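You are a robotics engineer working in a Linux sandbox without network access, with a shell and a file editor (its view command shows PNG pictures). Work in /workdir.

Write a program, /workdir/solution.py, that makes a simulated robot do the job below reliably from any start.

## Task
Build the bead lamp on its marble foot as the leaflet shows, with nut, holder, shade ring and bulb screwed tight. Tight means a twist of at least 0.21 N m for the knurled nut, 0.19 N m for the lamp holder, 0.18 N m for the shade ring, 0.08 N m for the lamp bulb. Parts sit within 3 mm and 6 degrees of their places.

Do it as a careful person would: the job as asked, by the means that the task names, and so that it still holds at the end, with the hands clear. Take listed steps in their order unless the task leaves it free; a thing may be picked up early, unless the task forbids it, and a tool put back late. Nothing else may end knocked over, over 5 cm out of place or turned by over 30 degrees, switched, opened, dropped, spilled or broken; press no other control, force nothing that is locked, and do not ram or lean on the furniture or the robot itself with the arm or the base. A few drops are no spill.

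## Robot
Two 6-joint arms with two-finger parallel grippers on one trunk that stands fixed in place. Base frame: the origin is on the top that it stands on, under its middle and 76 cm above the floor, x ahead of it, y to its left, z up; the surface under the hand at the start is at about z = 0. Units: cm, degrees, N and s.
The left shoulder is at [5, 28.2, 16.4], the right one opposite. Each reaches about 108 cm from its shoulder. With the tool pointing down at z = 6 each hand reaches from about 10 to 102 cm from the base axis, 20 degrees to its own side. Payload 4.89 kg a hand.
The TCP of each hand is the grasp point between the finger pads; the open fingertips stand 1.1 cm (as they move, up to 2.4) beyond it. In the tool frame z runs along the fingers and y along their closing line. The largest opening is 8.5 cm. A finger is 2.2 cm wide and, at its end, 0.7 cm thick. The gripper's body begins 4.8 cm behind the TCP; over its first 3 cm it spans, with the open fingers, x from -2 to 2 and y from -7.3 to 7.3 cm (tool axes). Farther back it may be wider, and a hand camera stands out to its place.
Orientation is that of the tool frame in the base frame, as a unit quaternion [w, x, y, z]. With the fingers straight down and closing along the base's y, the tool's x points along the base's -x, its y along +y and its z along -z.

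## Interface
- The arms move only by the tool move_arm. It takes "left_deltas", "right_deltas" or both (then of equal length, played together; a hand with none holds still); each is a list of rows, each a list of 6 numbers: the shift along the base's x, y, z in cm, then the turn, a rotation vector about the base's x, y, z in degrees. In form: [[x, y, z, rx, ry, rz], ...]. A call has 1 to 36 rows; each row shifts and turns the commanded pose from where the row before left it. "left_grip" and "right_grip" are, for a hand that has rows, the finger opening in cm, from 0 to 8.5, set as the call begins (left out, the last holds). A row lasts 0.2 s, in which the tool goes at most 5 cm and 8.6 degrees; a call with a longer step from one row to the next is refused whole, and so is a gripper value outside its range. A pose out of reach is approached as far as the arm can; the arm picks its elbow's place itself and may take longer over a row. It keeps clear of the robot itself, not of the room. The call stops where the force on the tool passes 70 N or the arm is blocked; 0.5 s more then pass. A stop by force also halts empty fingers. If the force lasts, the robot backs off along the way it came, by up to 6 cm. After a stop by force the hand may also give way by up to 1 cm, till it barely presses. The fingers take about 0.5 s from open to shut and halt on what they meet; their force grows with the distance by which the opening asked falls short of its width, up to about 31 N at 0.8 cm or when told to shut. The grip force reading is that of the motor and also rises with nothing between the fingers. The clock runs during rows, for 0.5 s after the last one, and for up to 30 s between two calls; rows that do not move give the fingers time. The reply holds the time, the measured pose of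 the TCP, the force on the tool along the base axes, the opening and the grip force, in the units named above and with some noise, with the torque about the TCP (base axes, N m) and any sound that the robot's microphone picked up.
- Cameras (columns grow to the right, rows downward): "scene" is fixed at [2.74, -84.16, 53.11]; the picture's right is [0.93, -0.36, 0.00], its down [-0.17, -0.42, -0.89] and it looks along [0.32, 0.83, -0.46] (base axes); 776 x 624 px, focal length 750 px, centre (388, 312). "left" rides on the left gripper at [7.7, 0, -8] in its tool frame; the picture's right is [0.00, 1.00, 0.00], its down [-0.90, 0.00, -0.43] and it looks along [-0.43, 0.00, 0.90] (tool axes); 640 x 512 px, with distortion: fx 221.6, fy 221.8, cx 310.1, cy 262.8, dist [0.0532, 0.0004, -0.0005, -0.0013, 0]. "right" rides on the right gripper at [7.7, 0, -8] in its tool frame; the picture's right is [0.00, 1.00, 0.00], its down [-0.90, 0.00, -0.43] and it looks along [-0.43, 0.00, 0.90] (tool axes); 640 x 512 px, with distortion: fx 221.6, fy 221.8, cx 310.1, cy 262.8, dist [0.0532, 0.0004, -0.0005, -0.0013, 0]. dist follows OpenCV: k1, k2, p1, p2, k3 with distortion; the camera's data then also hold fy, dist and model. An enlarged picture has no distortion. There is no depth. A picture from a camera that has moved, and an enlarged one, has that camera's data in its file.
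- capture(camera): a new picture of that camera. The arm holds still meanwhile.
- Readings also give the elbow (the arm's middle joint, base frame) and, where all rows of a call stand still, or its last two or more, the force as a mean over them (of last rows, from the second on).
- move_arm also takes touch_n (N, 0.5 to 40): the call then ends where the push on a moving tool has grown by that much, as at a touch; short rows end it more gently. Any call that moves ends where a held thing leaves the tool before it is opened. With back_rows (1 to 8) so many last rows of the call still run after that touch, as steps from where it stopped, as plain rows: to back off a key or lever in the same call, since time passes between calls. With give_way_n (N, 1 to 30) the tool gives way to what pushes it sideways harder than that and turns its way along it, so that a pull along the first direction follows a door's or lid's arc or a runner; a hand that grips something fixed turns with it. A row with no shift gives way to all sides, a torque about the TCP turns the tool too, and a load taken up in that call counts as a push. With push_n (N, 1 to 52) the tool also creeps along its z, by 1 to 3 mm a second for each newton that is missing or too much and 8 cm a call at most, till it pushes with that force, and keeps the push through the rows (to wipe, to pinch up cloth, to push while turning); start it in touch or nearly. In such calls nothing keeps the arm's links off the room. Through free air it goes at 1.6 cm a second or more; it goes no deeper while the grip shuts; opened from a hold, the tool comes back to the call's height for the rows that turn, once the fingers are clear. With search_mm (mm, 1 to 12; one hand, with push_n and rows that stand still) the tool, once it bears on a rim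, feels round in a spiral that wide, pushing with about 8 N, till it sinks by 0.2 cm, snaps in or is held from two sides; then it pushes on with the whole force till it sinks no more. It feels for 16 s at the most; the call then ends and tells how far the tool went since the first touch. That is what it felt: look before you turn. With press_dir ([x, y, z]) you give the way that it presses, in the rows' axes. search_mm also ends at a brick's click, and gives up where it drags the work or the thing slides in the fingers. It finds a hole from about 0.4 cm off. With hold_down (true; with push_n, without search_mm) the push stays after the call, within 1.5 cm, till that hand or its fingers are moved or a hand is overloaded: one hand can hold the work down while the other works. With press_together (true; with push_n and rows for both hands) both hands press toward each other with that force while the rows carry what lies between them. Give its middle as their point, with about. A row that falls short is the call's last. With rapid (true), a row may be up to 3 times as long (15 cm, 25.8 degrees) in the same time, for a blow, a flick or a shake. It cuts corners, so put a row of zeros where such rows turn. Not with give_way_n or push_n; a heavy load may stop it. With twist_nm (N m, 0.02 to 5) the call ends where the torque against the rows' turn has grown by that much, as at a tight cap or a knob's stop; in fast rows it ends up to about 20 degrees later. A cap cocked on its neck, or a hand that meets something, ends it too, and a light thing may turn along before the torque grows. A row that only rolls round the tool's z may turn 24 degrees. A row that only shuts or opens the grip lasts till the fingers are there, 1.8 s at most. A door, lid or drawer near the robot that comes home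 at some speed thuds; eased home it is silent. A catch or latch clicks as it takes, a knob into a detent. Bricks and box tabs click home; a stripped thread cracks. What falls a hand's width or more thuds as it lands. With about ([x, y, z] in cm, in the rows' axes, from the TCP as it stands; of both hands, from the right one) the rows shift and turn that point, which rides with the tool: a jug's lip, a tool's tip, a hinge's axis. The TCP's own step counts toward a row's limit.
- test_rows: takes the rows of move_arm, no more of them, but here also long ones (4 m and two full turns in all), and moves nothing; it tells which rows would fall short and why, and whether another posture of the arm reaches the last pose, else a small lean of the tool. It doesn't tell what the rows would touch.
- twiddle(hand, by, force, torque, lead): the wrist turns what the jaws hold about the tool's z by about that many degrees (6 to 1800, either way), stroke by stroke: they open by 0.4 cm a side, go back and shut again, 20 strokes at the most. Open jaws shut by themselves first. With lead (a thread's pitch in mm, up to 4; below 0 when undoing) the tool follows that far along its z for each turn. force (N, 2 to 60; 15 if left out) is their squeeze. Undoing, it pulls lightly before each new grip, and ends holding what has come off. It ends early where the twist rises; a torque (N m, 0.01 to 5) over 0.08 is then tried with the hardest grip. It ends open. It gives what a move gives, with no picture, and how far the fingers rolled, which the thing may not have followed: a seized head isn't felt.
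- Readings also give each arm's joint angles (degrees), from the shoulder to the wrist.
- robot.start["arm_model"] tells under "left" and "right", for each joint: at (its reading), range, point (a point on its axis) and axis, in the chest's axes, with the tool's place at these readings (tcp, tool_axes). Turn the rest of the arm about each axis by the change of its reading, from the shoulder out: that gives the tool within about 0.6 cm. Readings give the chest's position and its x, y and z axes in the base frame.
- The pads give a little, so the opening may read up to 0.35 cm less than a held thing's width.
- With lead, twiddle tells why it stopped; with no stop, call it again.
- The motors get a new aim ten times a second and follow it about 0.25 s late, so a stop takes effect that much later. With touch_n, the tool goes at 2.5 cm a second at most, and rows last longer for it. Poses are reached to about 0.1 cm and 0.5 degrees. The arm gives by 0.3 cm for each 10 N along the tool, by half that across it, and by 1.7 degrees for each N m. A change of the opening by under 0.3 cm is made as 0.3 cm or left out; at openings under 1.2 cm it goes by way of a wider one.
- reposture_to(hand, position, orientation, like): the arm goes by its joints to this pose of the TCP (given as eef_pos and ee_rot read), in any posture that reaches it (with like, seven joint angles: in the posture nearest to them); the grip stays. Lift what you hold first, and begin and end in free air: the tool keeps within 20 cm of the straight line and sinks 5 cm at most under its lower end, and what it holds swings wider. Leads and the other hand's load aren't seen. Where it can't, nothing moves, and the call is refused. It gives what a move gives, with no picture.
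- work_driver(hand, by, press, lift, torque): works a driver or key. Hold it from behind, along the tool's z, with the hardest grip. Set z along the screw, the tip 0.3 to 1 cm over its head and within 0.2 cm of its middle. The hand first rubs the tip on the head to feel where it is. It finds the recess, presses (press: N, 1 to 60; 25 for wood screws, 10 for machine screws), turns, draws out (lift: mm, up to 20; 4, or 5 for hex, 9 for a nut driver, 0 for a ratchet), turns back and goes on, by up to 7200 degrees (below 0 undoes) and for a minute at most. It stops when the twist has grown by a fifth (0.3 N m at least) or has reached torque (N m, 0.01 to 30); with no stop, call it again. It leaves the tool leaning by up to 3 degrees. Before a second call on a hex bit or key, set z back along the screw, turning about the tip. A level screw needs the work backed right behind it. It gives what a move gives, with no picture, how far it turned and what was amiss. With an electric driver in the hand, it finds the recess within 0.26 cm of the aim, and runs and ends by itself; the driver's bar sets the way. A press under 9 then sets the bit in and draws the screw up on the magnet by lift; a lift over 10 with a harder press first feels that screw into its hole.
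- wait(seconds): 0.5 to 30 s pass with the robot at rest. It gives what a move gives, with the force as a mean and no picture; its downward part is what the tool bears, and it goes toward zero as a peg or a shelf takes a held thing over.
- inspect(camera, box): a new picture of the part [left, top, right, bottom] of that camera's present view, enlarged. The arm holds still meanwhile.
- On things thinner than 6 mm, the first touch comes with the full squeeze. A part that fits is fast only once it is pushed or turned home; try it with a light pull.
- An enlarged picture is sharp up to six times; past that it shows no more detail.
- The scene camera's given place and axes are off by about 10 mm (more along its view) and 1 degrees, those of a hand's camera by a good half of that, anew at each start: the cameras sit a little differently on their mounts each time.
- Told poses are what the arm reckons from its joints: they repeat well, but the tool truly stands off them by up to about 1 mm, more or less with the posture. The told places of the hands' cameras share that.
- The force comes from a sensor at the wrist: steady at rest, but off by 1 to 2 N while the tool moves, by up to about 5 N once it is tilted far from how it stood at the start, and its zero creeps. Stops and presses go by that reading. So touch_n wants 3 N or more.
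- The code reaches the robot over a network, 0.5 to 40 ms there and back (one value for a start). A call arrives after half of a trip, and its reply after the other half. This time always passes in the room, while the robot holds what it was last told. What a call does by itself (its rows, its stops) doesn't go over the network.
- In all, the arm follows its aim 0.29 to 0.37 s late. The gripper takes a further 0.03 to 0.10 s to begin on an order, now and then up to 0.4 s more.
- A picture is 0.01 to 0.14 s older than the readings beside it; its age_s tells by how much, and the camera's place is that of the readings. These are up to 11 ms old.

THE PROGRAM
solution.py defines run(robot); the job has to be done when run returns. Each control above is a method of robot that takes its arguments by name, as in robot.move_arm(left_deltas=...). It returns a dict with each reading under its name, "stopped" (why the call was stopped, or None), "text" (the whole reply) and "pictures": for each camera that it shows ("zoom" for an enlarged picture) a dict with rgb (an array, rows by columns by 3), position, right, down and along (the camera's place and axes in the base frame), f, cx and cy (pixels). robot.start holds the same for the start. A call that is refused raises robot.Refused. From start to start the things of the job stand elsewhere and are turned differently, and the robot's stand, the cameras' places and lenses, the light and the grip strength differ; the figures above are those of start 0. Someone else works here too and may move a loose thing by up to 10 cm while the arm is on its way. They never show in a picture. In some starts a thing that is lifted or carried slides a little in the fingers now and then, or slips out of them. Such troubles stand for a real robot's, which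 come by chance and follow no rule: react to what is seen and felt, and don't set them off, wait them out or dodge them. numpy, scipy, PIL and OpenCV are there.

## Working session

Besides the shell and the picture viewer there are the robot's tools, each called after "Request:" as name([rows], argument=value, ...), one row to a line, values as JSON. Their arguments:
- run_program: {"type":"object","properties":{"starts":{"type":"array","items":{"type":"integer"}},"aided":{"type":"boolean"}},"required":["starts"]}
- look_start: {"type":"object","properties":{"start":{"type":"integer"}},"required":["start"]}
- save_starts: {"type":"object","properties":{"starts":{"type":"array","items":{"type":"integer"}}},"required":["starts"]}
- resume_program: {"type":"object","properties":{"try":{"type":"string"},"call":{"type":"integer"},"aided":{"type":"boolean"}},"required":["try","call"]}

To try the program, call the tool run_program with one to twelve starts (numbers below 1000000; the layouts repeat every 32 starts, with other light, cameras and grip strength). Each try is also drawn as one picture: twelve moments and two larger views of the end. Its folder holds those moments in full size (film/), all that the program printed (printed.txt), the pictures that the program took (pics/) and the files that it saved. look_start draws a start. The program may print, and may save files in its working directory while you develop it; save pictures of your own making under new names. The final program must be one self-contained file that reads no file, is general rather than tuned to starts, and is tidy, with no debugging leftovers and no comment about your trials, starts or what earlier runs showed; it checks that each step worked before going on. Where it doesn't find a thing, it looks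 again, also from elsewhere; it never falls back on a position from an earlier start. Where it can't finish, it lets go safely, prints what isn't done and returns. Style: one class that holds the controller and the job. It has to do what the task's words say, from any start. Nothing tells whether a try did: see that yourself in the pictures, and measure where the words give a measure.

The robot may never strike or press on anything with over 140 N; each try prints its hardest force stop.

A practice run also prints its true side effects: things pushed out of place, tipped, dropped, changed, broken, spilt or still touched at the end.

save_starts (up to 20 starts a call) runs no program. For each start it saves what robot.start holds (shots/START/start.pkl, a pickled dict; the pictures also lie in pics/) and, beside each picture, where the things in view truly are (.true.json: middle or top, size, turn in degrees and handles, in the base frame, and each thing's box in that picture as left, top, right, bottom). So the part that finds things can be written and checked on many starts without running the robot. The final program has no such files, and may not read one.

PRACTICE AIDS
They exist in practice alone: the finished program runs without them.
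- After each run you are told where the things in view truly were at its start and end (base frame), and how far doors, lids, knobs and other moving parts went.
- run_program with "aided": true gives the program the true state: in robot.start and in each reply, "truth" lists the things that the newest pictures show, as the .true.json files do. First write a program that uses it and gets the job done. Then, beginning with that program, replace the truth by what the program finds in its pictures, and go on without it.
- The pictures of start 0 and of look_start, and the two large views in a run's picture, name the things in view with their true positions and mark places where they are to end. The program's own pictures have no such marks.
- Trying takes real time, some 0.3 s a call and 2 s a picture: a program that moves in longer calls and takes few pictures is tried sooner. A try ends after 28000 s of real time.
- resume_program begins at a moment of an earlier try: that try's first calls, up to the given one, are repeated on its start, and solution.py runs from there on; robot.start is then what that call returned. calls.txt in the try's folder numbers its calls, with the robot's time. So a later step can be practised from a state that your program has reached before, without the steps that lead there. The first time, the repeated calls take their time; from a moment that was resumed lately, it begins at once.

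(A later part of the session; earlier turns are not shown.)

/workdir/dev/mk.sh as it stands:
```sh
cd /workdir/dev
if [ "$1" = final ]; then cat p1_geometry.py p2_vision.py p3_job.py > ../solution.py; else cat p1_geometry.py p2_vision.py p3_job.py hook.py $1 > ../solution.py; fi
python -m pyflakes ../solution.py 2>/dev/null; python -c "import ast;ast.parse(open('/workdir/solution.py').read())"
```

```bash
cd /workdir/dev; cat p2_vision.py
```

```text
# ---------------------------------------------------------------- pictures

SCALE = 8.0
# Mean and spread of log(R/G), log(B/G) and log(G), each relative to the table top.
COLOURS = {
    'brass': ((0.03, -0.80, -0.10), (0.20, 0.42, 0.90)),
    'wood': ((0.06, -0.10, -0.15), (0.09, 0.14, 0.45)),
    'steel': ((-0.12, 0.22, -0.10), (0.20, 0.28, 1.00)),
    'teal': ((-0.85, 0.37, -0.40), (0.35, 0.15, 0.60)),
    'red': ((0.72, 0.27, -0.90), (0.30, 0.18, 0.60)),
    'black': ((-0.18, 0.32, -1.15), (0.10, 0.14, 0.42)),
    'white': ((-0.16, 0.22, 0.10), (0.09, 0.13, 0.50)),
    'opal': ((-0.12, 0.16, -0.05), (0.09, 0.13, 0.50)),
    'board': ((-0.04, 0.08, -0.40), (0.08, 0.10, 0.40)),
}


def project(view, points):
    local = (points - view.eye) @ view.axes.T
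    return local[..., :2] / np.maximum(local[..., 2:], 1e-3) * view.f + view.middle


def onto_plane(view, pixels, z):
    rays = np.c_[(pixels - view.middle) / view.f, np.ones(len(pixels))] @ view.axes
    return view.eye + rays * ((z - view.eye[2]) / rays[:, 2])[:, None]


def remounted(view, error):
    """The view with the camera's mounting error (a turn and a shift in its own axes) taken out."""
    return Record(**{**vars(view), 'eye': view.eye + error[3:] @ view.axes,
                     'axes': Rotation.from_rotvec(error[:3]).as_matrix() @ view.axes})


def framed(view, points, margin=2):
    pixels = project(view, points)
    return ((pixels > margin) & (pixels < np.array(view.tone.shape[1::-1]) - 1 - margin)).all(axis=-1)


def tones(rgb):
    return np.log(rgb.astype(np.float32) + 12)


def smoothed(view, blur):
    """The view's tones, blurred by about this many pixels."""
    grade = max(int(round(2 * np.log2(max(blur, 0.1) / 0.7))), 0)
    if grade not in view.blurred:
        view.blurred[grade] = cv2.GaussianBlur(view.tone, (0, 0), 0.7 * 2 ** (grade / 2))
    return view.blurred[grade]


def sample(view, points, blur):
    pixels = project(view, points).astype(np.float32)
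    return cv2.remap(smoothed(view, blur), pixels, None, cv2.INTER_LINEAR, borderMode=cv2.BORDER_REPLICATE)


def likeness(tone, colour):
    """How well pixels, with the table's tone taken off, agree with a colour: 0 to 1."""
    red, green, blue = np.moveaxis(tone, -1, 0)
    mean, spread = COLOURS[colour]
    off = (np.stack([red - green, blue - green, green], axis=-1) - mean) / spread
    return 1 / (1 + ((off * off).sum(axis=-1) / 4) ** 2)


def unhidden(view, points, things):
    """Which points the camera sees past these things and past its own fingers."""
    rays = unit(view.eye - points)[:, None]
    hidden = np.zeros(len(points), bool)
    for thing in things:
        top = thing.centre[2] + depth_below(thing.shape, -thing.axis)
        length = np.maximum(top - points[:, 2:], 0) / np.maximum(rays[:, :, 2], 0.2)
        steps = np.linspace(0.2, 1, 10 + int(4 * thing.shape.height)) ** 2 * length + 0.05
        hidden |= inside(thing, points[:, None] + rays * steps[..., None]).any(axis=1)
    if len(points) and np.linalg.norm(points[0] - view.hand.place) < 16:
        hidden |= in_fingers(view.hand, points[:, None] + rays * np.arange(0.1, 14, 0.35)[:, None]).any(axis=1)
    return ~hidden


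def edges(view, thing, others=(), count=40):
    """Points on the thing's visible creases and outline, and for each the direction across that edge."""
    shape = thing.shape
    frame = swing(UP, thing.axis)
    eye = (view.eye - thing.centre) @ frame
    reach, bearing = np.hypot(eye[0], eye[1]), np.arctan2(eye[1], eye[0])
    (r, z), (nr, nz) = shape.corners.T, shape.normals.T

    round_about = (np.arange(count) + 0.5) * 2 * np.pi / count
    facing = nr[:, None] * (reach * np.cos(round_about) - r[:, None]) + (nz * (eye[2] - z))[:, None] > 0
    on_edge = (facing != np.roll(facing, 1, axis=0)) | (shape.sharp[:, None] & facing)
    corner, step = np.nonzero(on_edge & (r[:, None] > 0))
    section, normal, phase = shape.corners[corner], shape.rounded[corner], round_about[step]
    crease = shape.sharp[corner]

    grazing = (r * nr - nz * (eye[2] - z)) / np.where(np.abs(nr) > 0.05, nr * reach + 1e-9, 1e-9)
    lengths = np.linalg.norm(shape.sides, axis=1)
    for side in np.nonzero((np.abs(grazing) < 1) & (lengths > 0.25) & (r > 0))[0]:
        n = int(min(lengths[side] / 0.25, count / 3))
        line = shape.corners[side] + np.outer((np.arange(n) + 0.5) / n, shape.sides[side])
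        section = np.r_[section, line, line]
        normal = np.r_[normal, np.tile(shape.normals[side], (2 * n, 1))]
        phase = np.r_[phase, np.repeat([1, -1], n) * np.arccos(grazing[side])]
        crease = np.r_[crease, np.zeros(2 * n, bool)]

    outward = np.c_[np.cos(phase + bearing), np.sin(phase + bearing), 0 * phase] @ frame.T
    points = thing.centre + outward * section[:, :1] + thing.axis * section[:, 1:]
    normal = outward * normal[:, :1] + thing.axis * normal[:, 1:]
    rays = unit(points - view.eye)
    across = np.where(crease[:, None], np.cross(np.cross(thing.axis, outward), rays), normal)
    across = unit(across - rays * (across * rays).sum(axis=1, keepdims=True))
    seen = unhidden(view, points + 0.05 * normal, [thing, *others])
    return points[seen], across[seen]


def surface(thing, spacing=0.3):
    """Points spread evenly just over the thing's surface."""
    shape = thing.shape
    rings = []
    for corner, side, normal in zip(shape.corners, shape.sides, shape.normals):
        n = int(np.linalg.norm(side) / spacing + 0.7)
        for share in (np.arange(n) + 0.5) / max(n, 1):
            r, z = corner + share * side + 0.04 * normal
            phase = np.linspace(0, 2 * np.pi, max(int(2 * np.pi * r / spacing), 0), endpoint=False)
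            rings.append(np.c_[r * np.cos(phase), r * np.sin(phase), np.full(len(phase), z)])
    return thing.centre + np.concatenate(rings) @ swing(UP, thing.axis).T


def contrast(view, points, across, span):
    """Edge strength (0 to 1) along each point's cross direction, and the offsets where it was read."""
    pixel = np.linalg.norm(points.mean(axis=0) - view.eye) / view.f
    step = max(span / 10, 0.6 * pixel)
    n = max(int(span / step + 0.5), 2)
    offsets = np.arange(-n - 1, n + 2) * step
    line = points[:, None] + across[:, None] * offsets[:, None]
    along = (np.cross(across, unit(points - view.eye)) * step)[:, None]
    left, mid, right = (sample(view, line + k * along, 0.8 * step / pixel) for k in (-1, 0, 1))
    tone = (left + mid + right) / 3
    rise = np.linalg.norm(tone[:, 2:] - tone[:, :-2], axis=-1)
    slant = np.linalg.norm(left - right, axis=-1)[:, 1:-1]
    rise = np.maximum(rise - slant, 0)
    return rise / (rise + 0.1), offsets[1:-1]


def refine(thing, views, spans=(0.3, 0.2, 0.2, 0.1, 0.1, 0.06), others=(), free=(1, 1, 1, 1)):
    """Moves the thing onto the edges in the views. free weighs its freedom in x, y, z and tilt."""
    thing = part(thing.name, thing.centre, thing.axis)
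    for span in spans:
        sideways = swing(UP, thing.axis)[:, :2]
        rows, gaps, weights = [], [], []
        for view in views:
            points, across = edges(view, thing, others, 56)
            keep = framed(view, points)
            if keep.sum() < 10:
                continue
            points, across = points[keep], across[keep]
            strength, offsets = contrast(view, points, across, span)
            low, mid, high = strength[:, :-2], strength[:, 1:-1], strength[:, 2:]
            peaks = mid * ((mid >= low) & (mid > high)) * np.exp(-(offsets[1:-1] / offsets[-1]) ** 2)
            best = np.arange(len(points)), peaks.argmax(axis=1)
            bend = np.minimum((low - 2 * mid + high)[best], -1e-6)
            shift = np.clip((low - high)[best] / (2 * bend), -0.5, 0.5)
            gaps.append(offsets[1:-1][best[1]] + shift * (offsets[1] - offsets[0]))
            rows.append(np.c_[across, np.cross(points - thing.centre, across) @ sideways])
            weights.append(peaks[best] ** 2)
        if not rows:
            break
        freedom = np.array([*free, free[3]], float)
        rows, gaps, weights = np.concatenate(rows) * freedom, np.concatenate(gaps), np.concatenate(weights)
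        change = np.zeros(5)
        for tolerance in (span, span / 2, span / 3, span / 4):
            weighted = rows.T * weights / (1 + ((gaps - rows @ change) / tolerance) ** 2) ** 2
            change = np.linalg.solve(weighted @ rows + 0.05 * np.eye(5), weighted @ gaps)
        change *= freedom
        thing.centre = thing.centre + change[:3]
        thing.axis = Rotation.from_rotvec(sideways @ change[3:]).apply(thing.axis)
    thing.score = agreement(thing, views, others)
    return thing


def agreement(thing, views, others=()):
    """How well the views show this thing at this pose, by its edges and its colour: 0 to 1."""
    found, shades, wanted = [], [], 0
    skin = surface(thing, thing.shape.radius / 5)
    for view in views:
        points, across = edges(view, thing, others)
        keep = framed(view, points)
        wanted = max(wanted, len(points))
        if keep.sum() < 10:
            continue
        strength, offsets = contrast(view, points[keep], across[keep], 0.15)
        near = np.abs(offsets) <= max(0.05, offsets[1] - offsets[0]) * 1.01
        radial = np.linalg.norm(np.cross(points[keep] - thing.centre, thing.axis), axis=1)
        found.append(np.c_[strength[:, near].max(axis=1) - 0.5 * strength.min(axis=1), radial])
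        seen = skin[unhidden(view, skin, [thing, *others]) & framed(view, skin)]
        if len(seen):
            shades.append(likeness(sample(view, seen[None], 1)[0] - view.table, thing.shape.colour))
    if not shades:
        return 0.0
    support, radial = np.concatenate(found).T
    outer = radial > 0.6 * thing.shape.radius
    support = min(support[group].mean() for group in (outer, ~outer) if group.mean() > 0.15)
    colour = min(0.1 + 1.4 * np.concatenate(shades).mean(), 1)
    return float(support * colour * min(len(radial) / (0.8 * wanted), 1))


def overhead(view, low, high, z):
    """The part of the view between two corners on the plane z, as seen straight down, with its edge maps."""
    height = view.eye[2] - z
    top = Record(eye=view.eye, axes=np.array([Y, X, -UP]), f=height * SCALE, hand=view.hand, z=z, source=view,
                 middle=(view.eye[1::-1] - np.array(low[1::-1])) * SCALE)
    grid = np.stack(np.meshgrid(np.arange(low[0], high[0], 1 / SCALE), np.arange(low[1], high[1], 1 / SCALE), [z],
                                indexing='ij'), axis=-1)[:, :, 0]
    top.tone = sample(view, grid, 0.5 * view.f / top.f) - view.table
    top.valid = framed(view, grid, 3)
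    gx, gy = (cv2.Sobel(top.tone, cv2.CV_32F, k, 1 - k) / 4 for k in (1, 0))
    top.maps = []
    for phase in np.arange(8) * np.pi / 8:
        rise = np.linalg.norm(gx * np.cos(phase) + gy * np.sin(phase), axis=-1)
        slant = np.linalg.norm(gy * np.cos(phase) - gx * np.sin(phase), axis=-1)
        rise = np.maximum(rise - slant, 0) * top.valid
        top.maps.append(cv2.dilate((255 * rise / (rise + 0.15)).astype(np.uint8), np.ones((2, 2), np.uint8)))
    top.maps = np.array(top.maps)
    return top


def slide(top, thing, reach, others=()):
    """Slides the thing's edges over the overhead view, up to reach each way; gives it at its best place."""
    points, across = edges(top, thing, others, 24)
    half = int(reach * SCALE)
    column, row = (np.ceil(project(top, points)).astype(int) - half).T
    size = 2 * half + 1
    keep = (row >= 0) & (column >= 0) & (row + size <= top.maps.shape[1]) & (column + size <= top.maps.shape[2])
    if keep.sum() < 8:
        return thing
    bins = np.round(np.arctan2(across @ X, across @ Y) * 8 / np.pi).astype(int) % 8
    windows = sliding_window_view(top.maps, (size, size), axis=(1, 2))
    votes = windows[bins[keep], row[keep], column[keep]].sum(axis=0, dtype=np.int32)
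    best = np.unravel_index(votes.argmax(), votes.shape)
    shift = (np.array(best) - half) / SCALE * (top.eye[2] - thing.centre[2]) / (top.eye[2] - top.z)
    return part(thing.name, thing.centre + [*shift, 0], thing.axis, votes.max() / 255 / len(points))


def resting_poses(name, place, fallen=False):
    """The ways in which a part may rest about a place: flat, leaning on a board's edge or, after a fall, toppled."""
    shape = SHAPES[name]
    if name in ('foot', 'bulb stand'):
        return [part(name, at_height(place, shape.height / 2 + (0 if name == 'foot' else BOARD)))]
    tilt, count = (77, 18) if name == 'bulb' else (10, 6) if shape.radius > 3 else (24, 8)
    leans = [(0, 0)] * 2 + [(tilt, 360 * k / count) for k in range(count)]
    if shape.radius < 1.8 and name != 'bulb':
        leans += [(40, 36 * k) for k in range(10)]
    if fallen and name in ('spacer', 'nut', 'ring', 'shade'):
        leans += [(90, 20 * k) for k in range(9)]
    if fallen and name == 'holder':
        leans += [(102, 20 * k) for k in range(18)] + [(180, 0)]
    axes = [turn(level(azimuth), tilt) @ UP for tilt, azimuth in leans]
    return [part(name, at_height(place, depth_below(shape, axis) + (BOARD if k == 0 or name == 'bulb' else 0.1)), axis)
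            for k, axis in enumerate(axes)]


def plausible(thing):
    """Whether a part at this pose rests on the table or on a board."""
    return -0.5 < thing.centre[2] - depth_below(thing.shape, thing.axis) < BOARD + 0.6


def candidates(name, tops, others=(), fallen=False, count=6):
    """The likeliest poses of a part in these overhead views, best first."""
    shape, rough = SHAPES[name], []
    for top in tops:
        width = int(1.4 * shape.radius * SCALE)
        fill = cv2.blur(likeness(top.tone, shape.colour).astype(np.float32) * top.valid, (width, width))
        busy = cv2.blur(top.maps.max(axis=0), (2 * width, 2 * width))
        promising = (fill > 0.15) & (busy > 20)
        tile = int(6 * SCALE)
        for row in range(0, fill.shape[0], tile):
            for column in range(0, fill.shape[1], tile):
                if promising[row:row + tile, column:column + tile].any():
                    place = onto_plane(top, np.array([[column, row]]) + tile / 2, shape.height / 2 + BOARD)[0]
                    tried = [slide(top, resting, 3.2) for resting in resting_poses(name, place, fallen)]
                    rough += sorted(tried, key=lambda t: -t.score)[:2]
    views = [top.source for top in tops]
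    found, starts = [], []
    for thing in sorted(rough, key=lambda t: -t.score):
        if sum(apart(thing.centre, start) < 1 for start in starts) < 3 and len(starts) < 4 * count:
            starts.append(thing.centre)
            found.append(refine(thing, views, (0.35, 0.25, 0.2, 0.15), others, (1, 1, 0.3, 0.5)))
    distinct = []
    for thing in sorted(filter(plausible, found), key=lambda t: -t.score):
        if all(apart(thing.centre, other.centre) > shape.radius for other in distinct):
            distinct.append(thing)
    return distinct[:count]


def closest_fit(guess, views, others=()):
    """The resting pose near a guess that close views agree with best; flat wins where it does about as well."""
    if guess.name == 'bulb' and guess.axis[2] > 0.9:
        others = [*others, part('bulb stand', at_height(guess.centre, BOARD + 0.8))]
    size = guess.shape.radius + guess.shape.height / 2 + 4
    top = overhead(views[-1], guess.centre - size, guess.centre + size, guess.centre[2])
    rough = [slide(top, resting, 2) for resting in resting_poses(guess.name, guess.centre, lies(guess))]
    starts = [guess, *rough[:2], *sorted(rough[2:], key=lambda t: -t.score)[:3]]
    fits = [refine(start, views, (0.4, 0.3, 0.2, 0.2, 0.1, 0.1, 0.06), others) for start in starts]
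    best = max(fits, key=lambda t: t.score * plausible(t))
    if angle(best.axis, UP) < (15 if guess.name == 'bulb' else 6 if best.shape.radius > 3 else 10):
        floor = BOARD if best.centre[2] - best.shape.height / 2 > BOARD / 2 else 0
        flat = part(best.name, at_height(best.centre, floor + best.shape.height / 2))
        flat = refine(flat, views, (0.15, 0.1, 0.06), others, (1, 1, 0, 0))
        if flat.score > 0.8 * best.score or angle(best.axis, UP) < 4:
            return part(flat.name, flat.centre, UP, max(flat.score, best.score))
    return best


def mounting_error(views, foot):
    """The camera's mounting error that makes the veins of the marble agree between views, and what is left."""
    sift = cv2.SIFT_create(contrastThreshold=0.01, enable_precise_upscale=True)
    ticks = np.arange(-7, 7, 0.04)
    grid = np.stack(np.meshgrid(foot[0] + ticks, foot[1] + ticks, [MARBLE], indexing='ij'), axis=-1)[:, :, 0]
    disc = (np.linalg.norm(grid[..., :2] - foot[:2], axis=-1) < 5.5).astype(np.uint8)
    features = []
    for view in views:
        grey = np.exp(sample(view, grid, 0.7).mean(axis=-1)) - 12
        keys, descriptors = sift.detectAndCompute(grey.clip(0, 255).astype(np.uint8), disc)
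        if len(keys) > 10:
            spots = grid[0, 0] + 0.04 * np.array([(key.pt[1], key.pt[0], 0) for key in keys])
            features.append((view, spots, descriptors))
    pairs = []
    for i, (first, spots_a, descriptors_a) in enumerate(features):
        for second, spots_b, descriptors_b in features[:i]:
            matches = cv2.BFMatcher().knnMatch(descriptors_a, descriptors_b, k=2)
            good = np.array([(a.queryIdx, a.trainIdx) for a, b in matches if a.distance < 0.7 * b.distance])
            if len(good) > 5:
                a, b = spots_a[good[:, 0]], spots_b[good[:, 1]]
                alike = np.linalg.norm(a - b - np.median(a - b, axis=0), axis=1) < 0.5
                if alike.any():
                    pairs.append((first, project(first, a[alike]), second, project(second, b[alike])))
    if len(pairs) < 8:
        return np.zeros(6), np.inf

    def mismatch(error):
        return np.concatenate([onto_plane(remounted(first, error), a, MARBLE)
                               - onto_plane(remounted(second, error), b, MARBLE)
                               for first, a, second, b in pairs])[:, :2].ravel()

    fit = least_squares(mismatch, np.zeros(6), loss='soft_l1', f_scale=0.02, x_scale=[0.01] * 3 + [0.5] * 3)
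    return fit.x, float(np.median(np.abs(fit.fun)))
```

```bash
cd /workdir/dev; bash mk.sh
```

```text
(no output)
```

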